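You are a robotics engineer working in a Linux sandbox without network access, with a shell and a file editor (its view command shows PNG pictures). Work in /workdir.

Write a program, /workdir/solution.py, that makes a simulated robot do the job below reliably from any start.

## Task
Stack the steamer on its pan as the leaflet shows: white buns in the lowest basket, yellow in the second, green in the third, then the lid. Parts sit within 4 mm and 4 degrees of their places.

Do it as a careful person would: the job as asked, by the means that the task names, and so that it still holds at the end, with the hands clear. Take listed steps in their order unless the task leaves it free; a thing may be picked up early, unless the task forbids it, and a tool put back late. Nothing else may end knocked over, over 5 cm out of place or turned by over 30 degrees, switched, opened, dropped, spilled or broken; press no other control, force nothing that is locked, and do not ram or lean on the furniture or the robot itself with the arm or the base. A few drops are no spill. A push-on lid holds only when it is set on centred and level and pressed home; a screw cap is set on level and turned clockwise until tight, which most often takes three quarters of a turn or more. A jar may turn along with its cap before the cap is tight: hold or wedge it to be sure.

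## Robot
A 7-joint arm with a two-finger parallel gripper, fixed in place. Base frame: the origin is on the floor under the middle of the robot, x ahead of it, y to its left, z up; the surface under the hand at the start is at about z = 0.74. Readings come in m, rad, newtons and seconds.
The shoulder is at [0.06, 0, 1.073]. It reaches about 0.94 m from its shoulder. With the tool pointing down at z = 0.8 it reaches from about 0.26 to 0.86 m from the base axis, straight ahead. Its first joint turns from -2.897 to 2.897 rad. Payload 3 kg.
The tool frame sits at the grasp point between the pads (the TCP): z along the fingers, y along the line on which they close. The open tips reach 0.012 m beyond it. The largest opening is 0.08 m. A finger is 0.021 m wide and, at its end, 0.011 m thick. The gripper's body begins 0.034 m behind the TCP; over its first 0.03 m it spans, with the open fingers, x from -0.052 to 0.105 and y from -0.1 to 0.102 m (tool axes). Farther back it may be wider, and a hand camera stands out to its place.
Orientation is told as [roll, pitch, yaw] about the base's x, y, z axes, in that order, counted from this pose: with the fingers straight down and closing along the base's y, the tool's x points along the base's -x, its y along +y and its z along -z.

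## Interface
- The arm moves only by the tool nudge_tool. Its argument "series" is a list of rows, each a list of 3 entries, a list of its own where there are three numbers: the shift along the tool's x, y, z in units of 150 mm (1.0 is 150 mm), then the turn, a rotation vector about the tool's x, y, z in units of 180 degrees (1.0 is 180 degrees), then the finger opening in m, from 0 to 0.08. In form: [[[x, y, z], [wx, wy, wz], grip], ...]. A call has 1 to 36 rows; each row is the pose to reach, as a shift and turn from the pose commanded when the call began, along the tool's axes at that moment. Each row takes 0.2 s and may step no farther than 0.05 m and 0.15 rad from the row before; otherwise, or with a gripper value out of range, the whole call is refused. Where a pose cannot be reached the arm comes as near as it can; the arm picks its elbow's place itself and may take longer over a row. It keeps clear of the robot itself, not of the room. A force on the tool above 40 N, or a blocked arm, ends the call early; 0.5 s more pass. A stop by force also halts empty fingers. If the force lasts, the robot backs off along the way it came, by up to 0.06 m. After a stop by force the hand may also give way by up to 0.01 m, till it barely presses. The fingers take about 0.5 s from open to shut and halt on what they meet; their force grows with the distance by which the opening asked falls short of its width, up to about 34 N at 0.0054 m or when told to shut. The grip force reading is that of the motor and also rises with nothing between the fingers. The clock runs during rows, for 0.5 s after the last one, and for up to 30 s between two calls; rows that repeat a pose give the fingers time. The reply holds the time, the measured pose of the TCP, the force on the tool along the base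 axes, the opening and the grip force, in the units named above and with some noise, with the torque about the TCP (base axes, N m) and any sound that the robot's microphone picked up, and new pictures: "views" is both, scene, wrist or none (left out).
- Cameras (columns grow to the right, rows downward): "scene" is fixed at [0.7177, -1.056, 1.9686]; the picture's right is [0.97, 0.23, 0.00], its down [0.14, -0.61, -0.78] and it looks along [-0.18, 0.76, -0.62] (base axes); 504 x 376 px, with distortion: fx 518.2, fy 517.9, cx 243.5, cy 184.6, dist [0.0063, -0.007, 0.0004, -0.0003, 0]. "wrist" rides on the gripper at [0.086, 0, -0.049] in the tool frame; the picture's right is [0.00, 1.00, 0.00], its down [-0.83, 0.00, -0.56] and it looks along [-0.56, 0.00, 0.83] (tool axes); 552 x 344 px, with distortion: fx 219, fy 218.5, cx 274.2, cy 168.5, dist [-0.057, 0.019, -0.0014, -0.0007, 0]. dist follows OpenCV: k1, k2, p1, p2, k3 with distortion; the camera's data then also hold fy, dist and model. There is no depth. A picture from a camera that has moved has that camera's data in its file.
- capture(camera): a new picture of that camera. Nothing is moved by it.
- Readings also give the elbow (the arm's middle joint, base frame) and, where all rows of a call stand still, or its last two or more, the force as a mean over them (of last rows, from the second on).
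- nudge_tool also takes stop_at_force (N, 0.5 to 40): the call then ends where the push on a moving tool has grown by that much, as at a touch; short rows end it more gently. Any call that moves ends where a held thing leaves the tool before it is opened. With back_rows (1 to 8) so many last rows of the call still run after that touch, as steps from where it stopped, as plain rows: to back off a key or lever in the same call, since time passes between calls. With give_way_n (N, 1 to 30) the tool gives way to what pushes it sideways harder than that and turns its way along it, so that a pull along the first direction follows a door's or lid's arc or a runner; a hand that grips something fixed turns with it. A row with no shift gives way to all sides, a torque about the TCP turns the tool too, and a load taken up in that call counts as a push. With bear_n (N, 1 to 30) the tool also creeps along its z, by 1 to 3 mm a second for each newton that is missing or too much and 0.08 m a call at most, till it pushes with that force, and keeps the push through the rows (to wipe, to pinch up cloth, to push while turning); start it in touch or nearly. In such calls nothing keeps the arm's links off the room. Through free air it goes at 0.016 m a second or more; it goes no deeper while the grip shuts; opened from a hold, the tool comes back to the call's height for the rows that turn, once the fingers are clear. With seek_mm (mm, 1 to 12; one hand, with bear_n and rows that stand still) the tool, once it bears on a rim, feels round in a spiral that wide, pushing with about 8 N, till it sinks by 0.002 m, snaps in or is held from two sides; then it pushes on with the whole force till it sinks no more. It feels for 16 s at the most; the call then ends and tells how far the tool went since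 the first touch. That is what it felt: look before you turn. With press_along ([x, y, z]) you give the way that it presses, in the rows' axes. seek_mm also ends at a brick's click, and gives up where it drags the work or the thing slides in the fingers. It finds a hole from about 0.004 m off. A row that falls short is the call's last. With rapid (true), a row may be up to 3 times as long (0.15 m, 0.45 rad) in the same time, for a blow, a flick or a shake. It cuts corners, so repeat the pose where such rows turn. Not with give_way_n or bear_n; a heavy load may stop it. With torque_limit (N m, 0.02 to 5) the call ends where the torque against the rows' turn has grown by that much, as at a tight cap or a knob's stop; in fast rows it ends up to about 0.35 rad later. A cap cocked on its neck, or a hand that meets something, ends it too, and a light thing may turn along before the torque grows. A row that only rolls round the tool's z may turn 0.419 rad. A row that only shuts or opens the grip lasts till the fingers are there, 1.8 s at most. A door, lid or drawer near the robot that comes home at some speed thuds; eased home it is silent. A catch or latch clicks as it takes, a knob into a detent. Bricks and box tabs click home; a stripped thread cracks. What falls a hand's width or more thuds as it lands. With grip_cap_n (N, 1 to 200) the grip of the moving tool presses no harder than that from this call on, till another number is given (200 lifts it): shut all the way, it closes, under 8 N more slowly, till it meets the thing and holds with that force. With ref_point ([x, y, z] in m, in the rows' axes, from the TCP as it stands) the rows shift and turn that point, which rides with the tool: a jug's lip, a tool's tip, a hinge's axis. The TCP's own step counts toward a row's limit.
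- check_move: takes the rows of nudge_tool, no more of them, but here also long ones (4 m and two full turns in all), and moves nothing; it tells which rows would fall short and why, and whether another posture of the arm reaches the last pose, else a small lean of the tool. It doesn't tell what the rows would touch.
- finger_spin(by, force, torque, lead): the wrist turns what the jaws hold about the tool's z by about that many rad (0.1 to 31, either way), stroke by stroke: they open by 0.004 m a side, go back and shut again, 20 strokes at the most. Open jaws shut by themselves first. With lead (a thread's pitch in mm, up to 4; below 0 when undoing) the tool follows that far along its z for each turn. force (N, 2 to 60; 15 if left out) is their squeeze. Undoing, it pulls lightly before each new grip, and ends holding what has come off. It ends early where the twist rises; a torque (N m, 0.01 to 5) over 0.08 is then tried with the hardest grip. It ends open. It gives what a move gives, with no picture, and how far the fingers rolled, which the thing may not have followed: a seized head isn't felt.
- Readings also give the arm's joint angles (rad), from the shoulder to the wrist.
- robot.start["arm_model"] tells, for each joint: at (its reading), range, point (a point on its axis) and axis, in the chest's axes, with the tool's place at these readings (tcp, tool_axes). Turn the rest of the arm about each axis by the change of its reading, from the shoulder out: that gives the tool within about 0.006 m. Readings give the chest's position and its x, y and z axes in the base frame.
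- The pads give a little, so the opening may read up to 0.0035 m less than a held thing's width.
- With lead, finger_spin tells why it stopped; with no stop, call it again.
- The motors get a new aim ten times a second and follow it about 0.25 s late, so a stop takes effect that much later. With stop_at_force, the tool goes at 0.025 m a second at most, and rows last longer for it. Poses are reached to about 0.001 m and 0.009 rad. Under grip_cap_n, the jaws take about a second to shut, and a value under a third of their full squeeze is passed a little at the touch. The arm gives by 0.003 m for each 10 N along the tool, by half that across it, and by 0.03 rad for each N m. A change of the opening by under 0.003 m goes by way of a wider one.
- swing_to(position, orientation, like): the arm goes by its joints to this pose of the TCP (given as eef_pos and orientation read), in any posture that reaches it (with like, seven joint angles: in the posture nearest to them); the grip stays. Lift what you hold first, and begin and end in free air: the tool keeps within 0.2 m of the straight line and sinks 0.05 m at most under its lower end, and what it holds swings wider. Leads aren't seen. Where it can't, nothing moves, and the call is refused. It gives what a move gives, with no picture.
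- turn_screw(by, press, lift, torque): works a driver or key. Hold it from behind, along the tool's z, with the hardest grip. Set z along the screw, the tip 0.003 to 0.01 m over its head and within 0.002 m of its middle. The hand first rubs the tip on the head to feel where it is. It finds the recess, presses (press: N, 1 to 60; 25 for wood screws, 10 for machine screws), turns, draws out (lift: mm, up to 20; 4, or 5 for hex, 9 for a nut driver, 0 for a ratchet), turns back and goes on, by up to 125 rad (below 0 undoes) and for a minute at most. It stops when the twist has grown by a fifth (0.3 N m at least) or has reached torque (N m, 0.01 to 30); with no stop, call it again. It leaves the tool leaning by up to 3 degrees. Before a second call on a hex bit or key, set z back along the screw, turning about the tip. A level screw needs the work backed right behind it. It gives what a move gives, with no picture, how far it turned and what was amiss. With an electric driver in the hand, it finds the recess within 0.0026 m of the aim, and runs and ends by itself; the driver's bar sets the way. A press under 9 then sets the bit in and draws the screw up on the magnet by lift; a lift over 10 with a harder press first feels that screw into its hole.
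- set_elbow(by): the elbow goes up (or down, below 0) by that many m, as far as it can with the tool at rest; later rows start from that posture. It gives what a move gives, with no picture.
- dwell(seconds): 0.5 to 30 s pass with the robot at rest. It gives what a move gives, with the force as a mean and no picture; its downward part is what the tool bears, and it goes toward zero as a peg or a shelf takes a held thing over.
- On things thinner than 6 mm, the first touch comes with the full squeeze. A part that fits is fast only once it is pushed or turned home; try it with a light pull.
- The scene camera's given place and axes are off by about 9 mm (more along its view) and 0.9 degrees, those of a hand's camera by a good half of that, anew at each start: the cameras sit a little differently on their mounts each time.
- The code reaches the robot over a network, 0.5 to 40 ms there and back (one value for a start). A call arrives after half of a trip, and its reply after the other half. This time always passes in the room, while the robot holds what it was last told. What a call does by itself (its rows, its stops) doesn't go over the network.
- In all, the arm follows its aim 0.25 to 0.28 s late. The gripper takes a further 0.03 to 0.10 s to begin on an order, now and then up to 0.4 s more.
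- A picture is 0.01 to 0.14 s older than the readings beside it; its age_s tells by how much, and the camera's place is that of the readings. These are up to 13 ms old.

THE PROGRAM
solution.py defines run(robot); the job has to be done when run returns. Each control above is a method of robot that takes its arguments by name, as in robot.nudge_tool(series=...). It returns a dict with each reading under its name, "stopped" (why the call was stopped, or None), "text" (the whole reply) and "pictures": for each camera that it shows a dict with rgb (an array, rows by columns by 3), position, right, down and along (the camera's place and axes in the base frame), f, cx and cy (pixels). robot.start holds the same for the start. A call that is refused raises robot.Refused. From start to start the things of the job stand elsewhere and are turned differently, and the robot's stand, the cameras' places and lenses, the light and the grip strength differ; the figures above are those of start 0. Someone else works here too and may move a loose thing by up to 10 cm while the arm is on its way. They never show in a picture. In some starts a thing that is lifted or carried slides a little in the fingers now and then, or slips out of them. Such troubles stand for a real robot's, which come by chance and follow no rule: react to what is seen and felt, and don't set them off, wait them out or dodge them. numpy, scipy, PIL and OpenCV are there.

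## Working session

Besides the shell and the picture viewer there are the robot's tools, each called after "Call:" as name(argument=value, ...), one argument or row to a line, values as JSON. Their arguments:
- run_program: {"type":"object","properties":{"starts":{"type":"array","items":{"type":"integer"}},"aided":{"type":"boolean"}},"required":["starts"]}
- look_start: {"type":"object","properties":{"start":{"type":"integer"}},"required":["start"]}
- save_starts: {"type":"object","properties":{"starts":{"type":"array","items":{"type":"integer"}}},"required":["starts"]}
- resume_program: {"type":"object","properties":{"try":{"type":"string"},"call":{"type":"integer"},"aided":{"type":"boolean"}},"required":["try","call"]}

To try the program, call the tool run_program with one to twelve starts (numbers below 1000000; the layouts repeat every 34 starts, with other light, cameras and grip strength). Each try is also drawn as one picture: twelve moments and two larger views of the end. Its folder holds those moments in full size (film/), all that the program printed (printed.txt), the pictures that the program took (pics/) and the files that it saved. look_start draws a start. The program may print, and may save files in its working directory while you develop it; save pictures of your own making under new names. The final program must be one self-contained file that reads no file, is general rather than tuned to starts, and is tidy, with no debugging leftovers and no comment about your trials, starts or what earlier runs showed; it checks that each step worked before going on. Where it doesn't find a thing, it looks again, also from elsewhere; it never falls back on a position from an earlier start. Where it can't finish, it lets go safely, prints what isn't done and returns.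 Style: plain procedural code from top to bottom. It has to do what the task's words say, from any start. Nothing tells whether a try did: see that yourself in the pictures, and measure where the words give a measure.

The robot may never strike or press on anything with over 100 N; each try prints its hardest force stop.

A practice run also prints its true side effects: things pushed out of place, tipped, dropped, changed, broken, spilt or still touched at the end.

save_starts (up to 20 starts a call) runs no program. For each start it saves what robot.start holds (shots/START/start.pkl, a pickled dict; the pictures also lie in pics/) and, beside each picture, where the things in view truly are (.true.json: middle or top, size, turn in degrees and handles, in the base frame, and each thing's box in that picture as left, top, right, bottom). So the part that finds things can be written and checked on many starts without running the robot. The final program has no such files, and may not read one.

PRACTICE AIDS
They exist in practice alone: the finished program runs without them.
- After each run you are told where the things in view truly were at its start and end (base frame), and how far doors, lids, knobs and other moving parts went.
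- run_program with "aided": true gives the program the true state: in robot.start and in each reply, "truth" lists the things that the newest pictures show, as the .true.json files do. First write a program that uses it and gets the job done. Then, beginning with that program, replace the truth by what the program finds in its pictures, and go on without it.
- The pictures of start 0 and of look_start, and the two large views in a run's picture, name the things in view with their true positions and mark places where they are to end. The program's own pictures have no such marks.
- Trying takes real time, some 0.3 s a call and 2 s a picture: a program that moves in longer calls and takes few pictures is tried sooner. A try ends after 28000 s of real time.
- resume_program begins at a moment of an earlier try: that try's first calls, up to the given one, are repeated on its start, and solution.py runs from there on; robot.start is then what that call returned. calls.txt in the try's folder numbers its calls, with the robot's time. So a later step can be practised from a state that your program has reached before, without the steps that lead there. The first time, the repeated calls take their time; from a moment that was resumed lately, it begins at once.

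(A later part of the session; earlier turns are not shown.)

```bash
cd /workdir && ls && ls src tmp runs && wc -l src/*.py && cat mk.sh
```

```text
lib0.py
mk.sh
pics
runs
shots
solution.py
src
start0
tmp
runs:
002_start1
004_start1
005_start1
006_start1
007_start0
007_start10
007_start14
007_start15
007_start2
007_start23
007_start25
007_start28
007_start31
007_start4
007_start5
007_start8
008_start1
009_start1
010_start1
011_start0
011_start1
011_start31
012_start1
013_start0
013_start1
014_start0
014_start1
014_start2
014_start31
014_start4
014_start9
015_start2
016_start0
016_start1
016_start12
016_start2
016_start21
016_start31
016_start4
016_start9
017_start31
018_start31
019_start31
020_start31

src:
a_head.py
b_see.py
c_measure.py
d_move.py
dev.py
e_survey.py
f_job.py

tmp:
a.png
aid.py
arm.py
b.png
cal.py
col.py
common.py
corr1.npy
e1.py
e2.py
e3.py
e4.py
ed.py
ev.pkl
hull.py
leaf.png
leaf.py
leaf2.py
lg.sh
m.py
m_scene_0.png
m_scene_12.png
m_scene_24.png
m_wrist_0.png
m_wrist_12.png
m_wrist_24.png
mont.py
o1
o2
p0.png
p1.png
p2.png
p3.png
probe.py
prof.py
src_014
t1.py
t10.py
t11.py
t2.py
t3.py
t4.py
t5.py
t6.py
t7.py
t8.py
t9.py
t_h.py
t_meas.py
t_spot.py
truth.py
vis.py
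  115 src/a_head.py
  216 src/b_see.py
  233 src/c_measure.py
  283 src/d_move.py
   30 src/dev.py
  148 src/e_survey.py
  432 src/f_job.py
 1457 total
#!/bin/bash
cd /workdir; cat src/a_head.py src/dev.py src/b_see.py src/c_measure.py src/d_move.py src/e_survey.py src/f_job.py "$@" > solution.py; python3 -c "import ast;ast.parse(open('solution.py').read())"
```

```bash
cd /workdir && cat src/a_head.py src/dev.py src/b_see.py
```

```text
"""Stack the steamer on its pan as the leaflet shows.

Pan, basket, three white buns, basket, three yellow buns, basket, three green buns, lid.
Everything is found with the hand camera. Lengths are in m, angles in rad.
"""
import itertools

import cv2
import numpy as np
from scipy import ndimage
from scipy.optimize import least_squares
from scipy.spatial.transform import Rotation

# The parts. Heights count from a part's underside.
RIM_R = 0.0815                                  # collar of the pan and of a basket
PAN_H, PAN_SEAT = 0.070, 0.062
HANDLE_R, HANDLE_H = 0.1035, 0.047
BASKET_H, BASKET_SEAT, LINER_H = 0.052, 0.044, 0.0104
WALL_R = 0.0748                                 # where the fingers pinch a basket
LID_R, LID_H, KNOB_R, KNOB_H = 0.075, 0.022, 0.0125, 0.046
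BUN_R, BUN_H, BUN_WAIST = 0.0245, 0.032, 0.011
BUN_RING = 0.0365                               # the buns' distance from a basket's middle
TRAY_HALF, TRAY_H, TRAY_FLOOR = 0.1125, 0.012, 0.004
LEAFLET_HALF, LEAFLET_H, LEAFLET_LEAN = 0.21, 0.265, np.radians(30)
COLOURS = ("white", "yellow", "green")
LINER_HOLES = np.array([[0.0, 0.0, LINER_H]] + [
    [r * np.cos(2 * np.pi * i / n), r * np.sin(2 * np.pi * i / n), LINER_H]
    for r, n in ((0.0182, 6), (0.0351, 12), (0.052, 18)) for i in range(n)])
PROFILES = {                                    # (radius, height) of the round parts
    "bun": [(0.016, 0), (0.0201, 0.002), (0.0223, 0.005), (0.0237, 0.009), (0.0239, 0.013),
            (0.0231, 0.017), (0.0215, 0.021), (0.018, 0.025), (0.0138, 0.028), (0.003, BUN_H)],
    "lid": [(LID_R, 0), (LID_R, LID_H)],
    "basket": [(0.075, 0), (RIM_R, 0.034), (RIM_R, BASKET_H)],
}

# The robot.
TOOL_DOWN = np.diag([-1.0, 1.0, -1.0])
UP = np.array([0.0, 0.0, 1.0])
OPEN = 0.08
CAMERA_AT = np.array([0.086, 0.0, -0.049])
CAMERA_ALONG = np.array([-0.5607, 0.0, 0.828])
UPPER_ARM, FOREARM, ELBOW_KINK = 0.316, 0.384, 0.0825
WRIST_BACK, WRIST_ASIDE = 0.207, 0.088
SPAN_MIN, SPAN_MAX = 0.226, 0.7145              # from the shoulder to the wrist
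JOINTS_MIN = np.array([-2.7, -1.6, -2.7, 0.2, -1.6, 0.2, -3.4])
JOINTS_MAX = np.array([2.7, 1.6, 2.7, 3.0, 1.6, 3.0, 1.85])
HAND_BALLS = np.array(                          # (x, y, z, radius) in the tool's axes
    [(0, 0.054, -0.077, 0.054), (0, -0.052, -0.08, 0.051), (0, 0, -0.095, 0.055)]
    + [(0, 0, z, 0.06) for z in (-0.14, -0.18, -0.22, -0.26)] + [(0.088, 0, -0.06, 0.024)])
HAND_CORNERS = np.array(                        # points on the hand's underside and sides
    [(x, y, -0.034) for x in np.linspace(-0.032, 0.032, 5) for y in np.linspace(-0.102, 0.102, 9)]
    + [(x, y, z) for x in (-0.032, 0.032) for y in (-0.102, 0.102) for z in (-0.05, -0.07, -0.1, -0.125)]
    + [(x, y, z) for x, z in ((-0.044, -0.0415), (-0.056, -0.0415), (-0.056, -0.06), (-0.056, -0.085), (0.05, -0.048),
                              (0.07, -0.048), (0.09, -0.048), (0.106, -0.048)) for y in (-0.022, 0.022)])
FOREARM_BALLS = np.array(                       # from the wrist: y along its hinge, z along the forearm
    [(0, -0.012, 0, 0.066), (0, 0.035, 0, 0.066), (0, 0.075, 0, 0.072), (0, 0.08, -0.06, 0.06),
     (0, 0.075, -0.12, 0.06), (0, 0.04, -0.18, 0.07), (0, 0, -0.24, 0.075), (0, 0, -0.3, 0.075)])

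arm = {}                                        # the robot and its latest readings
world = {}                                      # what has been found so far


class Trouble(Exception):
    """A step went wrong; the program looks again and tries anew."""


# ---------------------------------------------------------------- geometry

def turn(vector):
    return Rotation.from_rotvec(vector).as_matrix()


def turn_z(angle):
    return turn([0.0, 0.0, angle])


def heading(angle):
    """Level unit vector(s) at an angle from the base's x."""
    return np.stack([np.cos(angle), np.sin(angle), np.zeros_like(angle)], -1)


def wrap(angle, period=2 * np.pi):
    return (angle + period / 2) % period - period / 2


def unit(vectors):
    return vectors / np.linalg.norm(vectors, axis=-1, keepdims=True)


def apart(a, b):
    """Level distance."""
    return float(np.hypot(a[0] - b[0], a[1] - b[1]))


def azimuth_of(place):
    """Direction of a place as seen from the shoulder."""
    return float(np.arctan2(place[1] - arm["shoulder"][1], place[0] - arm["shoulder"][0]))


def yaw_of(axes):
    return float(np.arctan2(axes[1, 0], axes[0, 0]))


def tilt_of(axes):
    return float(np.arccos(np.clip(axes[2, 2], -1, 1)))


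def circle(radius, height, count=72):
    return radius * heading(np.arange(count) * 2 * np.pi / count) + height * UP


def tool_axes(yaw, lean=0.0):
    """The tool pointing down; a lean above 0 raises the camera's side."""
    return turn_z(yaw) @ TOOL_DOWN @ turn([0.0, lean, 0.0])

import time, pickle
np.set_printoptions(precision=4, suppress=True, linewidth=200)
MAX_ATTEMPTS = 6
view_log = []
_file = open("log.txt", "a") if "OFFLINE" not in globals() else sys.stdout
def log(*a):
    print(f"[{arm.get('t', 0):.0f}] #{arm.get('n', 0)}", *[round(float(x), 4) if isinstance(x, (float, np.floating)) else x for x in a], file=_file, flush=True)
def dump(name):
    pickle.dump(({k: v for k, v in arm.items() if k != "robot"}, world), open(f"{name}.pkl", "wb"))
def log_world(groups):
    log("pan", world["pan"]["p"], *[(k, world[k] and (world[k]["p"][:2], round(np.degrees(yaw_of(world[k]["R"]))), round(world[k]["score"], 2))) for k in ("tray", "leaflet")])
    log("loose", *[f"{g['kind']}({g['p'][0]:.3f},{g['p'][1]:.3f}){g.get('score', 9):.2f}" for g in world["loose"]])
    log("others", *[f"{g['kind']}({g['p'][0]:.3f},{g['p'][1]:.3f}){g['score']:.2f}" for g in groups if g["score"] > 0.25 and not any(g is t for t in world["loose"])])
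import copy, sys
class Recorder:
    def __init__(self, robot):
        self.robot, self.start, self.Refused, self.n, self.file = robot, robot.start, robot.Refused, 0, open("record.pkl", "ab")
    def __getattr__(self, name):
        def call(**k):
            reply = getattr(self.robot, name)(**k); self.n += 1; arm["n"] = self.n
            frame, names = sys._getframe(1), []
            while frame and frame.f_code.co_name != "run": names.append(frame.f_code.co_name); frame = frame.f_back
            row = {"n": self.n, "name": name, "by": names, "reply": {a: b for a, b in reply.items() if a not in ("pictures", "text")}}
            if name == "capture": row.update(arm={a: b for a, b in arm.items() if a != "robot"}, world=world)
            else: row["args"] = k
            if "truth" in reply: arm["truth"] = reply["truth"]
            pickle.dump(row, self.file); self.file.flush()
            if reply.get("stopped") and k.get("stop_at_force") != 2 and name != "capture": self.capture(camera="wrist"); self.capture(camera="scene")
            return reply
        return call

# ---------------------------------------------------------------- pictures

def make_view(picture, tcp, opening):
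    """A hand camera picture as log brightness and colour ratios, with the fingers masked."""
    rgb = picture["rgb"].astype(np.float32)
    log = np.log(rgb + 6)
    left, _, right = np.linalg.svd(np.array([picture[k] for k in ("right", "down", "along")]).T)
    axes = left @ right
    tool = axes @ np.array([[0, 1, 0], [-CAMERA_ALONG[2], 0, CAMERA_ALONG[0]], CAMERA_ALONG])
    view = {
        "tool": tool,
        "given": (tcp + tool @ CAMERA_AT, axes),
        "lens": np.array([[picture["f"], 0, picture["cx"]], [0, picture["fy"], picture["cy"]], [0, 0, 1]]),
        "dist": np.array(picture["dist"], float),
        "light": np.log(rgb.mean(axis=2) + 6),
        "red": log[..., 0] - log[..., 1],
        "yellow": log[..., 1] - log[..., 2],
        "glare": (rgb.max(axis=2) > 250).astype(np.float32),
    }
    free = np.zeros(rgb.shape[:2], np.uint8)
    free[2:-2, 2:-2] = 1
    for side in (-1, 1):
        corners = [(x, side * (opening / 2 + y), z) for x in (-0.014, 0.014)
                   for y, z in ((-0.003, 0.015), (0.014, 0.015), (-0.003, -0.05), (0.034, -0.05))]
        pixels = project(view, tcp + np.array(corners) @ tool.T)
        cv2.fillConvexPoly(free, cv2.convexHull(np.round(pixels).astype(np.int32)), 0)
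    view["free"] = free.astype(np.float32)
    return view


def camera(view, mount=None):
    """Place and axes of the camera, corrected by the measured error of its mount."""
    mount = world["mount"] if mount is None else mount
    place, axes = view["given"]
    return place + axes @ mount[:3], axes @ turn(mount[3:])


def project(view, points, mount=None):
    place, axes = camera(view, mount)
    local = (points - place) @ axes
    depth = np.maximum(local[..., 2], 1e-3)
    x, y = np.clip(local[..., 0] / depth, -4, 4), np.clip(local[..., 1] / depth, -4, 4)
    k1, k2, p1, p2, k3 = view["dist"]
    r2 = x * x + y * y
    scale = 1 + np.minimum(r2, 3) * (k1 + np.minimum(r2, 3) * (k2 + np.minimum(r2, 3) * k3))
    bent = np.stack([x * scale + 2 * p1 * x * y + p2 * (r2 + 2 * x * x),
                     y * scale + p1 * (r2 + 2 * y * y) + 2 * p2 * x * y], -1)
    return bent * np.diag(view["lens"])[:2] + view["lens"][:2, 2]


def sample(image, pixels):
    flat = pixels.reshape(-1, 2)
    values = ndimage.map_coordinates(image, [flat[:, 1], flat[:, 0]], order=1)
    return values.reshape(pixels.shape[:-1])


def plane_grid(middle, half, step, axes=np.eye(3)):
    """Points of a square patch of a plane; rows run along its y, columns along its x."""
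    ticks = np.arange(-round(half / step), round(half / step) + 1) * step
    return middle + ticks[None, :, None] * axes[:, 0] + ticks[:, None, None] * axes[:, 1]


def flatten(view, grid, *channels):
    """The picture's channels as they would lie on the grid's plane."""
    pixels = project(view, grid).astype(np.float32)
    return [cv2.remap(view[name], pixels, None, cv2.INTER_LINEAR, borderMode=cv2.BORDER_REPLICATE)
            for name in channels]


def blur(image, sigma):
    return cv2.GaussianBlur(image, (0, 0), sigma)


def ring_mean(image, inner, outer, step, weight=None):
    """Mean over a ring round each cell, optionally weighted by a function of the angle."""
    ticks = np.arange(-int(outer / step) - 1, int(outer / step) + 2) * step
    x, y = np.meshgrid(ticks, ticks)
    ring = ((np.hypot(x, y) >= inner) & (np.hypot(x, y) <= outer)).astype(np.float32)
    kernel = ring / ring.sum() * (weight(np.arctan2(y, x)) if weight else 1)
    return cv2.filter2D(image, -1, kernel.astype(np.float32))


def peaks(score, least, size):
    cells = np.argwhere((score == ndimage.maximum_filter(score, size)) & (score > least))
    return sorted(map(tuple, cells), key=lambda cell: -score[cell])


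def tan_share(red, yellow):
    """How much a colour is that of bamboo, from 0 to 1."""
    return np.clip((yellow - 0.16) / 0.14, 0, 1) * np.clip((1.05 - yellow) / 0.15, 0, 1) * (red > -0.03)


def bun_colour(view, pixels):
    """The kind of bun that has the colour seen at these pixels, if any."""
    plain = sample(view["glare"], pixels) < 0.1
    pixels = pixels[plain] if plain.mean() > 0.15 else pixels
    red, yellow = (np.median(sample(view[name], pixels)) for name in ("red", "yellow"))
    if yellow < 0.3:
        return "white" if abs(red) < 0.17 else None
    if red < 0.02:
        return "green" if yellow > 0.38 else None
    return "yellow" if yellow > 0.75 and red < 0.45 else None


# ---------------------------------------------------------------- finding things from above

def spot_things(view, level):
    """Rough places of the pan, baskets, lid and buns that stand at this level: (kind, place, score)."""
    step = 0.0025
    eye = camera(view)[0]
    half = min(0.6, 1.25 * (eye[2] - level))
    found = []

    def layer(height):
        grid = plane_grid(np.array([eye[0], eye[1], level + height]), half, step)
        return (grid, *flatten(view, grid, "light", "red", "yellow", "free"))

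    def note(kind, point, score):
        if apart(point, eye) < half and apart(point, (0, 0)) > 0.25:
            found.append((kind, np.array([point[0], point[1], level]), float(score)))

    grid, light, red, yellow, free = layer(BASKET_H)
    tan = tan_share(red, yellow) * free
    score = ring_mean(tan, 0.071, 0.080, step) - 0.7 * ring_mean(tan + 0.5 - 0.5 * free, 0.085, 0.092, step)
    hollow = 1 - ring_mean(tan, 0, 0.066, step)
    for cell in peaks(score * (hollow > 0.25), 0.45, 31):
        note("basket", grid[cell], score[cell])

    grid, light, red, yellow, free = layer(LID_H)
    tan = tan_share(red, yellow) * free
    filled = ring_mean(tan, 0, 0.072, step)
    score = filled - ring_mean(tan + 0.5 - 0.5 * free, 0.079, 0.088, step)
    for cell in peaks(score * (filled > 0.85), 0.45, 31):
        note("lid", grid[cell], score[cell])

    grid, light, red, yellow, free = layer(PAN_H)
    gy, gx = np.gradient(blur(light, 0.7))
    power = gx * gx + gy * gy + 0.03 ** 2
    grey = free * (blur(yellow, 1) < 0.25)
    score = (ring_mean(grey * (gx * gx - gy * gy) / power, 0.072, 0.083, step, lambda a: np.cos(2 * a))
             + ring_mean(grey * 2 * gx * gy / power, 0.072, 0.083, step, lambda a: np.sin(2 * a)))
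    for cell in peaks(score * (ring_mean(grey, 0.06, 0.08, step) > 0.8), 0.3, 31):
        note("pan", grid[cell], score[cell])

    grid, light, red, yellow, free = layer(BUN_H / 2)
    whole = ring_mean(free, 0, BUN_R, step) > 0.95
    for channel, scale, kinds in ((yellow, 0.5, COLOURS[1:]), (light, 0.4, COLOURS[:1])):
        soft = blur(channel, 1)
        around = np.sort([np.roll(soft, (round(-y / step), round(-x / step)), (0, 1))
                          for x, y, _ in circle(0.034, 0, 12)], axis=0)
        inside = ring_mean(channel, 0, 0.019, step)
        rise = np.minimum(inside - around[-3], 2 * (inside - around[-2]) + 0.1) / scale
        for cell in peaks(np.where(whole & (rise > 0.3), ring_mean(channel, 0, BUN_R, step), -9), -8, 13):
            colour = bun_colour(view, project(view, grid[cell] + circle(0.011, 0, 16)))
            if colour in kinds:
                note(colour, grid[cell], min(rise[cell], 1))
    return found


def mosaic(views, height, step):
    """Brightness on a level plane round the pan, blended from all views; NaN where unseen."""
    grid = plane_grid(world["pan"]["p"] + height * UP, 0.7, step)
    total, weights = 0, 0
    for view in views:
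        view["inside"] = cv2.distanceTransform(view["free"].astype(np.uint8), cv2.DIST_L2, 3)
        light, inside = flatten(view, grid, "light", "inside")
        steepness = -unit(grid - camera(view)[0])[..., 2]
        weight = np.minimum(inside, 40) * steepness ** 8
        total, weights = total + weight * (light - np.median(view["light"])), weights + weight
    return grid, np.where(weights > 0.05, total / np.maximum(weights, 1e-6), np.nan).astype(np.float32)


def match_outline(views, edges, yaws, step):
    """Best (score, place, yaw) of a shape given by edges: (height, brighter point, darker point)."""
    margin = int(0.3 / step)
    layers = {height: mosaic(views, height, step) for height in {edge[0] for edge in edges}}
    grid = layers[edges[0][0]][0]
    padded = {height: np.pad(light, margin, constant_values=np.nan) for height, (_, light) in layers.items()}

    def shifted(height, point, yaw):
        column, row = margin + np.round(turn_z(yaw)[:2, :2] @ point / step).astype(int)
        return padded[height][row:row + len(grid), column:column + len(grid)]

    best = (-1, None, None)
    for yaw in yaws:
        score = np.zeros(grid.shape[:2], np.float32)
        for height, bright, dark in edges:
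            contrast = shifted(height, bright, yaw) - shifted(height, dark, yaw)
            score += cv2.patchNaNs(np.clip(contrast, -0.3, 0.3), 0.05)
        score = blur(score, 0.8) / (0.3 * len(edges))
        cell = np.unravel_index(score.argmax(), score.shape)
        if score[cell] > best[0]:
            best = (float(score[cell]), np.array([*grid[cell][:2], world["table"]]), float(yaw))
    return best


def find_tray(views):
    """The tray, by its dark square rim."""
    edges = [(TRAY_H, turn_z(side)[:2, :2] @ [TRAY_HALF + 0.005, along], turn_z(side)[:2, :2] @ [TRAY_HALF - 0.003, along])
             for side in np.arange(4) * np.pi / 2 for along in np.linspace(-0.095, 0.095, 7)]
    score, place, yaw = match_outline(views, edges, np.radians(np.arange(0, 90, 2)), 0.0025)
    return {"p": place, "R": turn_z(yaw), "score": score} if score > 0.6 else None


def find_leaflet(views):
    """The middle of the leaflet's lower edge; the leaflet leans back along its x."""
    edges = [(0, np.array([0.008, along]), np.array([-0.008, along])) for along in np.linspace(-0.195, 0.195, 10)]
    for height, side in itertools.product((0, 0.025, 0.05, 0.075, 0.1), (-1, 1)):
        back = max(height * np.tan(LEAFLET_LEAN), 0.01)
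        edges.append((height, np.array([back, side * (LEAFLET_HALF - 0.006)]),
                      np.array([back, side * (LEAFLET_HALF + 0.012)])))
    yaws = azimuth_of(world["pan"]["p"]) + np.radians(np.arange(-60, 61, 2))
    score, place, yaw = match_outline(views, edges, yaws, 0.005)
    return {"p": place, "R": turn_z(yaw), "score": score} if score > 0.6 else None
```

```bash
cd /workdir && cat src/c_measure.py src/d_move.py
```

```text
# ---------------------------------------------------------------- measuring from close by

def moved_by(place, axes, change):
    """A pose after a shift and a turn (six numbers, base axes)."""
    return place + change[:3], turn(change[3:]) @ axes


def find_holes(view, place, axes):
    """Pixels of the dark holes in a liner that lies about at this basket pose."""
    step = 0.0005
    grid = plane_grid(place + LINER_H * axes[:, 2], 0.085, step, axes)
    light, yellow, free = flatten(view, grid, "light", "yellow", "free")
    paper = blur(light - 0.5 * yellow, 2.8)
    dark = blur(paper, 6.5) - paper
    holes = []
    for row, column in peaks(dark * ndimage.minimum_filter(free, 17), 0.03, 13):
        around = np.array([column, row]) + circle(0.006 / step, 0, 16)[:, :2]
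        if around.min() < 0 or around.max() > len(grid) - 1:
            continue
        ring = sample(paper, around)
        if ring.min() - paper[row, column] < max(0.06, 0.8 * np.ptp(ring)) or sample(yellow, around).mean() > 0.4:
            continue
        point = grid[row, column].copy()
        for axis, (a, b, c) in enumerate((dark[row, column - 1:column + 2], dark[row - 1:row + 2, column])):
            point += axes[:, axis] * step * (a - c) / (2 * (a - 2 * b + c))
        holes.append(point)
    return project(view, np.array(holes).reshape(-1, 3))


def on_liner(view, pixels, place, axes):
    """Where the pixels' rays meet the liner, in the basket's own x and y."""
    eye, camera_axes = camera(view)
    flat = cv2.undistortPointsIter(pixels.reshape(-1, 1, 2), view["lens"], view["dist"], None, None, (3, 20, 1e-8))
    rays = np.c_[flat.reshape(-1, 2), np.ones(len(pixels))] @ camera_axes.T @ axes
    start = (eye - place) @ axes
    return (start + rays * (LINER_H - start[2]) / rays[:, 2:])[:, :2]


def pair_holes(view, pixels, place, axes, within):
    """The liner's holes that were seen, and their pixels."""
    gaps = np.linalg.norm(on_liner(view, pixels, place, axes)[:, None] - LINER_HOLES[:, :2], axis=2)
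    close = gaps.min(axis=1) < within
    return LINER_HOLES[gaps.argmin(axis=1)[close]], pixels[close]


def fit_liner(view, pixels, place, axes):
    """Refine a basket's pose on the holes seen: (holes that fit, place, axes)."""
    for within in (0.005, 0.003, 0.0015):
        holes, seen = pair_holes(view, pixels, place, axes, within)
        if len(holes) < 7:
            return 0, place, axes

        def errors(change):
            p, R = moved_by(place, axes, change)
            return np.r_[(project(view, p + holes @ R.T) - seen).ravel(), change[3:]]

        change = least_squares(errors, np.zeros(6), loss="soft_l1", f_scale=0.5, x_scale=0.01, max_nfev=25).x
        place, axes = moved_by(place, axes, change)
    return len(pair_holes(view, pixels, place, axes, 0.0006)[0]), place, axes


def measure_basket(view, guesses, least=14):
    """A basket's full pose from its liner, starting from the nearest of some guessed poses."""
    shifts = np.array(list(itertools.product(np.arange(-4, 5) * 0.003, repeat=2)))
    best = (0, None, None)
    for place, axes in guesses:
        pixels = find_holes(view, place, axes)
        if len(pixels) < least:
            continue
        points = on_liner(view, pixels, place, axes)[None] - shifts[:, None]
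        tries = []
        for yaw in np.radians(np.arange(-30, 30, 5)):
            gaps = np.linalg.norm(points[:, :, None] - (LINER_HOLES @ turn_z(yaw).T)[:, :2], axis=3).min(axis=2)
            score = np.exp(-0.5 * (gaps / 0.0025) ** 2).sum(axis=1)
            tries += [(score[i], yaw, i) for i in np.argsort(-score)[:2]]
        for _, yaw, i in sorted(tries, reverse=True)[:4]:
            fit = fit_liner(view, pixels, place + axes[:, :2] @ shifts[i], axes @ turn_z(yaw))
            best = max(best, fit, key=lambda result: result[0])
        if best[0] >= max(least, 0.8 * len(pixels)):
            break
    if best[0] < least:
        return None
    count, place, axes = fit_liner(view, find_holes(view, *best[1:]), *best[1:])
    return (place, axes) if count >= least else None


def read_stitches(view, place, axes):
    """The liner repeats every 60 degrees; pick the turn that puts the stitches on the axes."""
    eye = camera(view)[0]
    darkness = np.zeros(3)
    for sixth, quarter in itertools.product(range(3), range(4)):
        angle = sixth * np.pi / 3 + quarter * np.pi / 2
        across = np.radians(np.arange(-10, 10.1, 0.5))
        collar = RIM_R * heading(angle + across)[:, None] + np.linspace(0.038, 0.048, 5)[:, None] * UP
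        points = place + collar @ axes.T
        pixels = project(view, points)
        if unit(eye - points[20, 2]) @ axes @ heading(angle) > 0.2 and sample(view["free"], pixels).min() > 0.5:
            light = sample(view["light"], pixels).mean(axis=1)
            darkness[sixth] = max(darkness[sixth], min(light[:8].mean(), light[-8:].mean()) - light[14:27].mean())
    return axes @ turn_z(darkness.argmax() * np.pi / 3) if darkness.max() > 0.04 else None


def surface(kind):
    return np.concatenate([circle(radius, height) for radius, height in PROFILES[kind]])


def edge_profiles(view, shape, place, axes, weights, offsets):
    """Along a shape's outline: its points, their normals in the picture, and the edge strength across."""
    normals = circle(1, 0, 72)[:, :2]
    pixels = project(view, place + shape @ axes.T)
    outmost = (pixels @ normals.T).argmax(axis=0)
    across = pixels[outmost][:, None] + offsets[:, None] * normals[:, None]
    beside = np.array([-1.5, 0, 1.5])[:, None, None, None] * (normals[:, None, ::-1] * [1, -1])
    strength = 0
    for channel, weight, signed in weights:
        values = sample(view[channel], across + beside).mean(axis=0)
        drop = -weight * ndimage.gaussian_filter1d(values, 3, axis=1, order=1, mode="nearest") * 4
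        strength = strength + (drop if signed else np.abs(drop))
    free = sample(view["free"], across) > 0.99
    usable = free[:, len(offsets) // 2]
    strength = strength * ndimage.minimum_filter1d(free, 9, axis=1)
    return shape[outmost][usable], normals[usable], strength[usable], pixels[outmost][usable]


def fit_outline(views, shapes, place, axes, weights, freedoms, reach):
    """Fit outlines to the edges in the views: (place, axes, share of the outline that fits).

    The freedoms are rows of six numbers; the first two are searched as far as reach.
    """
    freedoms = np.array(freedoms, float)
    ticks = np.arange(-reach, reach + 1e-9, 0.001)
    tries = np.array(list(itertools.product(ticks, ticks)))
    score = np.zeros(len(tries))
    for view, shape in itertools.product(views, shapes):
        scale = view["lens"][0, 0] / np.linalg.norm(place - camera(view)[0])
        half = int(8 * (reach * scale + 2))
        offsets = np.arange(-half, half + 1) / 4
        points, normals, strength, pixels = edge_profiles(view, shape, place, axes, weights, offsets)
        rates = [((project(view, place + 0.001 * way[:3] + points @ axes.T) - pixels) * normals).sum(axis=1) / 0.001
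                 for way in freedoms[:2]]
        columns = np.clip(np.round(4 * tries @ np.array(rates)).astype(int) + half, 0, 2 * half)
        score += np.tanh(strength / 0.12)[np.arange(len(points)), columns].sum(axis=1)
    place = place + tries[score.argmax()] @ freedoms[:2, :3]

    share = 0.0
    for half in (12, 8, 6):
        offsets = np.arange(-half - 12, half + 13) / 4
        edges, rays = [], 0
        for view, shape in itertools.product(views, shapes):
            points, normals, strength, pixels = edge_profiles(view, shape, place, axes, weights, offsets)
            strength = strength[:, 12:-12]
            top = strength.argmax(axis=1)
            clear = (top > 0) & (top < 2 * half) & (strength.max(axis=1) > 0.012)
            aim = (pixels * normals).sum(axis=1) + (top - half) / 4
            edges.append((view, points[clear], normals[clear], aim[clear]))
            rays += len(points)
        if sum(len(edge[1]) for edge in edges) < 12:
            return place, axes, 0.0

        def errors(amounts):
            p, R = moved_by(place, axes, amounts @ freedoms)
            misses = [(project(v, p + points @ R.T) * normals).sum(axis=1) - aim for v, points, normals, aim in edges]
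            return np.concatenate(misses + [amounts @ freedoms * [100, 100, 100, 5, 5, 5]])

        fit = least_squares(errors, np.zeros(len(freedoms)), loss="cauchy", f_scale=0.5, x_scale=0.01, max_nfev=25)
        place, axes = moved_by(place, axes, fit.x @ freedoms)
        share = np.sum(np.abs(fit.fun[:-6]) < 1.0) / rays
    return place, axes, share


def bun_edges(colour, on_paper):
    if colour != "white":
        return [("yellow", 1.0, True)]
    return [("light", 2.0, False), ("yellow", 2.0, False)] if on_paper else [("light", 1.0, True)]


def measure_bun(views, colour, place, freedoms, reach, on_paper=False, axes=np.eye(3)):
    """The place of a bun's underside, or None if no such bun is near."""
    place, _, share = fit_outline(views, [surface("bun")], place, axes, bun_edges(colour, on_paper), freedoms, reach)
    middle = project(views[-1], place + circle(0.011, BUN_H / 2, 16) @ axes.T)
    view_log.append(round(float(share), 2))
    return place if share > 0.5 and bun_colour(views[-1], middle) == colour else None


def measure_pan(view, place, reach):
    """The pan's place from its rim, or None."""
    rims = [circle(RIM_R, PAN_H, 144), circle(0.0775, PAN_H, 144)]
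    place, _, share = fit_outline([view], rims, place, np.eye(3), [("light", 1.0, False)], np.eye(6)[:2], reach)
    log("pan", place, share)
    return place if share > 0.4 else None


def read_handles(view, place):
    """The pan's axes, with x along its handles and away from the robot."""
    bar = np.array([[HANDLE_R, y, HANDLE_H] for y in np.linspace(-0.016, 0.016, 7)])
    legs = np.array([[x, side * 0.025, HANDLE_H] for x in (0.092, 0.094, 0.096) for side in (-1, 1)])
    points = np.r_[bar, legs]
    across = np.r_[np.tile([0.007, 0, 0], (len(bar), 1)), np.tile([0, 0.007, 0], (len(legs), 1))]
    yaws = np.radians(np.arange(0, 360, 0.5))
    turns = Rotation.from_rotvec(yaws[:, None] * UP).as_matrix().transpose(0, 2, 1)
    light = [sample(view["light"], project(view, place + (points + k * across) @ turns)) for k in (-1, 0, 1)]
    darkness = np.clip(np.minimum(light[0], light[2]) - light[1], -0.3, 1).mean(axis=1)
    darkness = ndimage.gaussian_filter1d(darkness[:360] + darkness[360:], 2, mode="wrap")
    yaw = yaws[darkness.argmax()]
    log("handles", np.degrees(yaw), darkness.max())
    return turn_z(yaw if heading(yaw) @ place > 0 else yaw + np.pi) if darkness.max() > 0.15 else None


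def measure_lid(view, place, axes, freedoms, reach):
    """The lid's pose from its outline, turned as its weave runs, or None."""
    place, axes, share = fit_outline([view], [surface("lid")], place, axes, [("yellow", 1.0, True)], freedoms, reach)
    log("lid", place, np.degrees(tilt_of(axes)), share)
    return (place, read_weave(view, place, axes)) if share > 0.55 else None


def read_weave(view, place, axes):
    """The lid's axes, turned by up to 45 degrees so that they run along its weave."""
    step = 0.0005
    grid = plane_grid(place + LID_H * axes[:, 2], 0.065, step, axes)
    light, free = flatten(view, grid, "light", "free")
    local = (grid - place) @ axes
    radius = np.hypot(local[..., 0], local[..., 1])
    woven = (radius > 0.028) & (radius < 0.062) & (ndimage.minimum_filter(free, 9) > 0.5)
    detail = np.clip(blur(light, 1) - blur(light, 5), -0.08, 0.08)[woven]

    def stripes(angle):
        bins = np.round(local[woven] @ heading(angle) / (2 * step)).astype(int) + 80
        return np.sum(np.bincount(bins, detail) ** 2 / (np.bincount(bins) + 20))

    yaws = np.radians(np.arange(-44.75, 45, 0.5))
    return axes @ turn_z(max(yaws, key=lambda yaw: stripes(yaw) + stripes(yaw + np.pi / 2)))


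# ---------------------------------------------------------------- the arm and what it could touch

def angle_about(axis, start, end):
    return np.arctan2((np.cross(start, end) * axis).sum(-1), (start * end).sum(-1))


def posture(places, axes):
    """Joint angles with the elbow up, and the span from shoulder to wrist, for arrays of tool poses."""
    upper, lower = np.hypot(UPPER_ARM, ELBOW_KINK), np.hypot(FOREARM, ELBOW_KINK)
    fingers = axes[..., 2]
    flange = places - WRIST_BACK * fingers - arm["shoulder"]
    guide = unit(flange * [1, 1, 0])
    for _ in range(6):
        aside = unit((guide * fingers).sum(-1, keepdims=True) * fingers - guide)
        wrist = flange + WRIST_ASIDE * aside
        span, outward = np.linalg.norm(wrist, axis=-1), unit(wrist * [1, 1, 0])
        at_wrist = np.arccos(np.clip((span ** 2 + lower ** 2 - upper ** 2) / (2 * span * lower), -1, 1))
        slope = np.arcsin(wrist[:, 2] / span) - at_wrist - np.arctan(ELBOW_KINK / FOREARM)
        guide = unit(outward * np.maximum(np.cos(slope), 0.25)[:, None] + UP * np.sin(slope)[:, None])
    forearm = outward * np.cos(slope)[:, None] + UP * np.sin(slope)[:, None]
    at_shoulder = np.arccos(np.clip((span ** 2 + upper ** 2 - lower ** 2) / (2 * span * upper), -1, 1))
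    forward = np.arccos(wrist[:, 2] / span) - at_shoulder - np.arctan(ELBOW_KINK / UPPER_ARM)
    hinge = np.cross(fingers, aside)
    joints = np.c_[np.arctan2(wrist[:, 1], wrist[:, 0]), forward, np.zeros(len(places)), np.pi / 2 - slope - forward,
                   angle_about(forearm, np.cross(UP, outward), hinge), angle_about(hinge, forearm, fingers),
                   wrap(angle_about(fingers, aside, axes[..., 0]) + np.pi / 4) - np.pi / 4]
    return joints, span


def reachable(joints, span):
    return (span > SPAN_MIN) & (span < SPAN_MAX) & ((joints > JOINTS_MIN) & (joints < JOINTS_MAX)).all(axis=1)


def limbs_at(joints):
    """The tool's places and axes, and the middles of the forearm's balls, at these joint angles."""
    upper = Rotation.from_euler("ZYZ", joints[:, :3]).as_matrix()
    bent = upper @ Rotation.from_euler("Y", joints[:, 3:4]).as_matrix()
    wrist = arm["shoulder"] + upper @ [ELBOW_KINK, 0, UPPER_ARM] + bent @ [-ELBOW_KINK, 0, FOREARM]
    forearm = bent @ Rotation.from_euler("Z", joints[:, 4:5]).as_matrix()
    hand = forearm @ Rotation.from_euler("Y", joints[:, 5:6]).as_matrix()
    return (wrist + hand @ [-WRIST_ASIDE, 0, WRIST_BACK], hand @ Rotation.from_euler("Z", joints[:, 6:]).as_matrix(),
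            wrist[:, None] + FOREARM_BALLS[:, :3] @ forearm.transpose(0, 2, 1))


def finger_points(openings):
    """Points on the tips and outer faces of the fingers at each opening, in the tool's axes."""
    profile = [(0, 0.012), (0.006, 0.012), (0.0117, 0.012), (0.0117, 0.004), (0.017, -0.004)]
    profile += [(0.022, z) for z in (-0.004, -0.014, -0.024)]
    return np.array([(x, side * (opening / 2 + y), z) for opening in openings for side in (-1, 1)
                     for y, z in profile for x in np.array([-1, 0, 1]) * (0.0095 if z > 0 else 0.0105)])


def load_balls():
    """Balls in the tool's axes that cover what the hand holds."""
    held = arm["held"]
    if held is None:
        return np.zeros((0, 4))
    if held["kind"] in COLOURS:
        points, radius = circle(0.012, 0.0125, 6), 0.0125
    else:
        points, radius = np.r_[circle(0.07, 0.01, 16), circle(0.04, 0.01, 8), circle(0.072, 0.03, 16)], 0.01
    return np.c_[held["p"] + points @ held["R"].T, np.full(len(points), radius)]


def rings_of(thing):
    """A thing as upright rings: (x, y, inner radius, outer radius, top)."""
    x, y, z = thing["p"]
    if thing["kind"] in COLOURS:
        return [(x, y, -1, BUN_R, z + 0.022), (x, y, -1, 0.018, z + BUN_H)]
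    if thing["kind"] == "lid":
        return [(x, y, -1, LID_R, z + LID_H), (x, y, -1, KNOB_R, z + KNOB_H)]
    if thing["kind"] == "basket":
        return [(x, y, -1, 0.075, z + LINER_H), (x, y, 0.068, RIM_R, z + BASKET_SEAT),
                (x, y, 0.0765, RIM_R, z + BASKET_H)]
    if "R" not in thing:
        return [(x, y, -1, HANDLE_R + 0.006, z + PAN_H)]
    handles = [thing["p"] + side * 0.085 * thing["R"][:, 0] for side in (-1, 1)]
    return [(x, y, -1, RIM_R, z + PAN_H)] + [(h[0], h[1], -1, 0.033, z + HANDLE_H + 0.005) for h in handles]


def obstacles(skip=None, levels=0):
    """Rings for all things but one; levels raises the stack to that many baskets."""
    things = [thing for thing in world["loose"] + world["stack"] + world["laid"] if thing is not skip]
    rings = [ring for thing in things for ring in rings_of(thing)]
    if world["pan"]:
        rings += rings_of(world["pan"])
        if levels > len(world["stack"]):
            x, y, z = world["pan"]["p"]
            rings.append((x, y, -1, RIM_R, z + PAN_H + levels * BASKET_SEAT))
    return np.array(rings).reshape(-1, 5)


def outside(a, b):
    """Distance from a corner, given the distances from its two faces."""
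    return np.where((a > 0) & (b > 0), np.hypot(a, b), np.maximum(a, b))


def gap_to(points, rings, within=0.12):
    """Distance of points from the rings, the tray's rim and the leaflet; far rings are left out."""
    flat = points.reshape(-1, 3)
    low, high = flat.min(axis=0), flat.max(axis=0)
    off = np.linalg.norm(rings[:, :2] - np.clip(rings[:, :2], low[:2], high[:2]), axis=1)
    rings = rings[(off < rings[:, 3] + within) & (low[2] < rings[:, 4] + within)]
    radius = np.hypot(points[..., 0, None] - rings[:, 0], points[..., 1, None] - rings[:, 1])
    gap = outside(np.maximum(rings[:, 2] - radius, radius - rings[:, 3]), points[..., 2, None] - rings[:, 4])
    gap = gap.min(axis=-1, initial=within)
    if world["tray"]:
        local = (points - world["tray"]["p"]) @ world["tray"]["R"]
        from_rim = np.abs(np.abs(local[..., :2]).max(-1) - TRAY_HALF + 0.004) - 0.006
        gap = np.minimum(gap, outside(from_rim, local[..., 2] - TRAY_H))
    if world["leaflet"]:
        x, y, z = np.moveaxis((points - world["leaflet"]["p"]) @ world["leaflet"]["R"], -1, 0)
        in_front = outside(z * np.sin(LEAFLET_LEAN) - x * np.cos(LEAFLET_LEAN), z - LEAFLET_H)
        gap = np.minimum(gap, outside(in_front, np.abs(y) - LEAFLET_HALF) - 0.004)
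    return gap


def clearance(places, axes, joints, openings, rings, loaded=False):
    """The least gap round the fingers, hand and forearm at each pose."""
    balls = np.r_[HAND_BALLS, load_balls()] if loaded else HAND_BALLS
    fingers, corners, middles = (places[:, None] + points @ axes.transpose(0, 2, 1)
                                 for points in (finger_points(openings), HAND_CORNERS, balls[:, :3]))
    lowest = np.c_[corners[..., 2], middles[:, :len(HAND_BALLS), 2] - HAND_BALLS[:, 3]]
    return np.c_[gap_to(fingers, rings, within=0.03),
                 gap_to(corners, rings * [1, 1, 0, 1, 1] - [0, 0, 1, 0, 0], within=0.03),
                 gap_to(middles, rings, within=0.09) - balls[:, 3],
                 gap_to(limbs_at(joints)[2], rings) - FOREARM_BALLS[:, 3],
                 lowest - world["table"] - TRAY_FLOOR].min(axis=1)


def pull_in_reach(place, axes, margin=0.015):
    """The place, shifted towards or away from the shoulder until the arm reaches it with ease."""
    outward = unit((place - arm["shoulder"]) * [1, 1, 0])
    for _ in range(3):
        span = posture(place[None], axes[None])[1][0]
        place = place + outward * (np.clip(span, SPAN_MIN + margin, SPAN_MAX - margin) - span)
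    return place


# ---------------------------------------------------------------- moving

def take_reading(reply):
    arm["t"] = reply["t"]  # dev
    arm["p"] = np.array(reply["eef_pos"], float)
    arm["R"] = Rotation.from_euler("xyz", reply["orientation"]).as_matrix() @ TOOL_DOWN
    arm["width"], arm["joints"] = reply["grip_width"], np.array(reply["joint angles"], float)


def command(control, **arguments):
    """Carry out a move and check that nothing fell. Returns why it stopped early, or None."""
    try:
        reply = control(**arguments)
    except arm["robot"].Refused as refusal:
        raise Trouble(f"a move was refused: {refusal}")
    take_reading(reply)
    held, stopped = arm["held"], reply["stopped"]
    if stopped: log("stopped", stopped[:90], arm["p"], reply["contact_force"], arguments.get("stop_at_force"))
    if held and (arm["width"] < 0.5 * held["width"] or "left the tool" in (stopped or "")):
        arm["held"] = None
        raise Trouble(f"the {name_of(held['kind'])} slipped out")
    return stopped


def photo():
    view = make_view(arm["robot"].capture(camera="wrist")["pictures"]["wrist"], arm["p"], arm["width"])
    arm["R"] = view["tool"]
    return view


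def name_of(kind):
    return f"{kind} bun" if kind in COLOURS else kind


def glide(place, axes, step=0.025, force=None):
    """Move a short way in a straight line; with force, stop at a touch. Returns why it stopped, or None."""
    shift, spin = (place - arm["p"]) @ arm["R"], Rotation.from_matrix(arm["R"].T @ axes).as_rotvec()
    count = min(int(max(np.linalg.norm(shift) / step, np.linalg.norm(spin) / 0.1)) + 1, 35)
    rows = [[(share * shift / 0.15).tolist(), (share * spin / np.pi).tolist(), arm["grip"]]
            for share in np.r_[np.arange(1, count + 1) / count, 1]]
    return command(arm["robot"].nudge_tool, series=rows, **({"stop_at_force": force} if force else {}))


def creep(place, axes, step, force):
    """A guarded move; a second, slow try tells a touch from a jolt. True if something is in the way."""
    return bool(glide(place, axes, step, force) and glide(place, axes, 0.001, force))


def settle(place, axes):
    """Correct the last millimetre."""
    for _ in range(3):
        twist = Rotation.from_matrix(axes @ arm["R"].T).magnitude()
        if (np.linalg.norm(place - arm["p"]) < 0.0007 and twist < 0.009) or glide(place, axes, 0.005, force=4):
            return


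def set_grip(opening, cap=None):
    arm["grip"] = float(opening)
    rows = [[[0, 0, 0], [0, 0, 0], arm["grip"]]] * 3
    command(arm["robot"].nudge_tool, series=rows, **({"grip_cap_n": cap} if cap else {}))


def raised(place, axes, height, radii):
    """The place lifted to a height, its distance from the shoulder kept within the radii and within reach."""
    radius = np.clip(apart(place, arm["shoulder"]), *radii)
    return pull_in_reach(arm["shoulder"] * [1, 1, 0] + radius * heading(azimuth_of(place)) + height * UP, axes, 0.002)


def spare_room(corners):
    """By how much a way through these postures is wider than it has to be; near its ends less will do."""
    joints = np.concatenate([np.linspace(a, b, int(np.abs(b - a).max() / 0.04) + 2) for a, b in zip(corners, corners[1:])])
    places, axes, _ = limbs_at(joints)
    gaps = clearance(places, axes, joints, [arm["width"]], obstacles(), loaded=True)
    needed = np.full(len(gaps), 0.025)
    for end in (0, -1):
        needed = np.minimum(needed, gaps[end] - 0.002 + 0.15 * np.linalg.norm(places - places[end], axis=1))
    return (gaps - needed).min()


def plan_path(place, axes):
    """The lowest clear way to a pose, as postures to swing through: up, across and down again."""
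    goal = posture(place[None], axes[None])[0][0]
    lowest = max(arm["p"][2], place[2])
    best = (spare_room([arm["joints"], goal]), [goal])
    for height in np.arange(lowest, max(lowest + 0.01, world["table"] + 0.46), 0.04):
        for radii in ((0, 1), (0.42, 0.68), (0.5, 0.55)):
            if best[0] >= 0:
                return best[1]
            poses = [(raised(p, R, height, limits), R) for p, R, limits in
                     ((arm["p"], arm["R"], (0, 1)), (arm["p"], arm["R"], radii), (place, axes, radii), (place, axes, (0, 1)))]
            corners = [*posture(*map(np.array, zip(*poses)))[0], goal]
            best = max(best, (spare_room([arm["joints"]] + corners), corners), key=lambda option: option[0])
    log("path", best[0])
    if best[0] < -0.015:
        raise Trouble("there is no clear way")
    return best[1]


def swing(place, axes, joints):
    orientation = Rotation.from_matrix(axes @ TOOL_DOWN).as_euler("xyz")
    if command(arm["robot"].swing_to, position=place.tolist(), orientation=orientation.tolist(), like=joints.tolist()):
        raise Trouble("the arm was held up")


def travel(place, axes):
    """Go to a pose in free air and arrive with the elbow up."""
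    corners = plan_path(place, axes)
    stops, last = [], arm["joints"]
    for corner in corners:
        if np.abs(corner - last).max() > 0.03:
            stops += list(np.linspace(last, corner, int(abs(corner[0] - last[0])) + 2)[1:])
            last = corner
    for joints in stops[:-1]:
        places, poses, _ = limbs_at(joints[None])
        swing(places[0], poses[0], joints)
    swing(place, axes, corners[-1])


def roll_needed(joints):
    """How far the wrist has to roll from where it is."""
    return np.abs(joints[:, 6] - arm["joints"][6])


def look_at(point, distance, leans, roll=None):
    """Picture of a point from the easiest free direction. The view is 25 degrees off the tool's axis."""
    axes = np.array([tool_axes(yaw, lean) for lean in leans for yaw in np.radians(np.arange(0, 360, 10))])
    sight = axes @ unit(CAMERA_ALONG + [0.19, 0, 0])
    eyes = point - distance * sight
    places = eyes - axes @ CAMERA_AT
    joints, span = posture(places, axes)
    clear = clearance(places, axes, joints, [OPEN], obstacles(), loaded=True) > 0.02
    cost = np.repeat(np.arange(len(leans)), 36) * 1.5 + 15 * np.maximum(0.3 - span, 0)
    cost += roll_needed(joints) if roll is None else np.abs(joints[:, 6] + roll)
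    cost += np.where(reachable(joints, span) & clear, 0, np.inf)
    if world["stack"] and apart(point, world["pan"]["p"]) > RIM_R:
        line = point - sight[:, None] * np.linspace(0.03, distance, 8)[:, None]
        top = world["stack"][-1]["p"]
        cost += 10 * (gap_to(line, np.array([[*top[:2], -1, RIM_R, top[2] + BASKET_H]])).min(axis=1) < 0)
    if not np.isfinite(cost.min()):
        raise Trouble("there is no place to look from")
    travel(places[cost.argmin()], axes[cost.argmin()])
    return photo()
```

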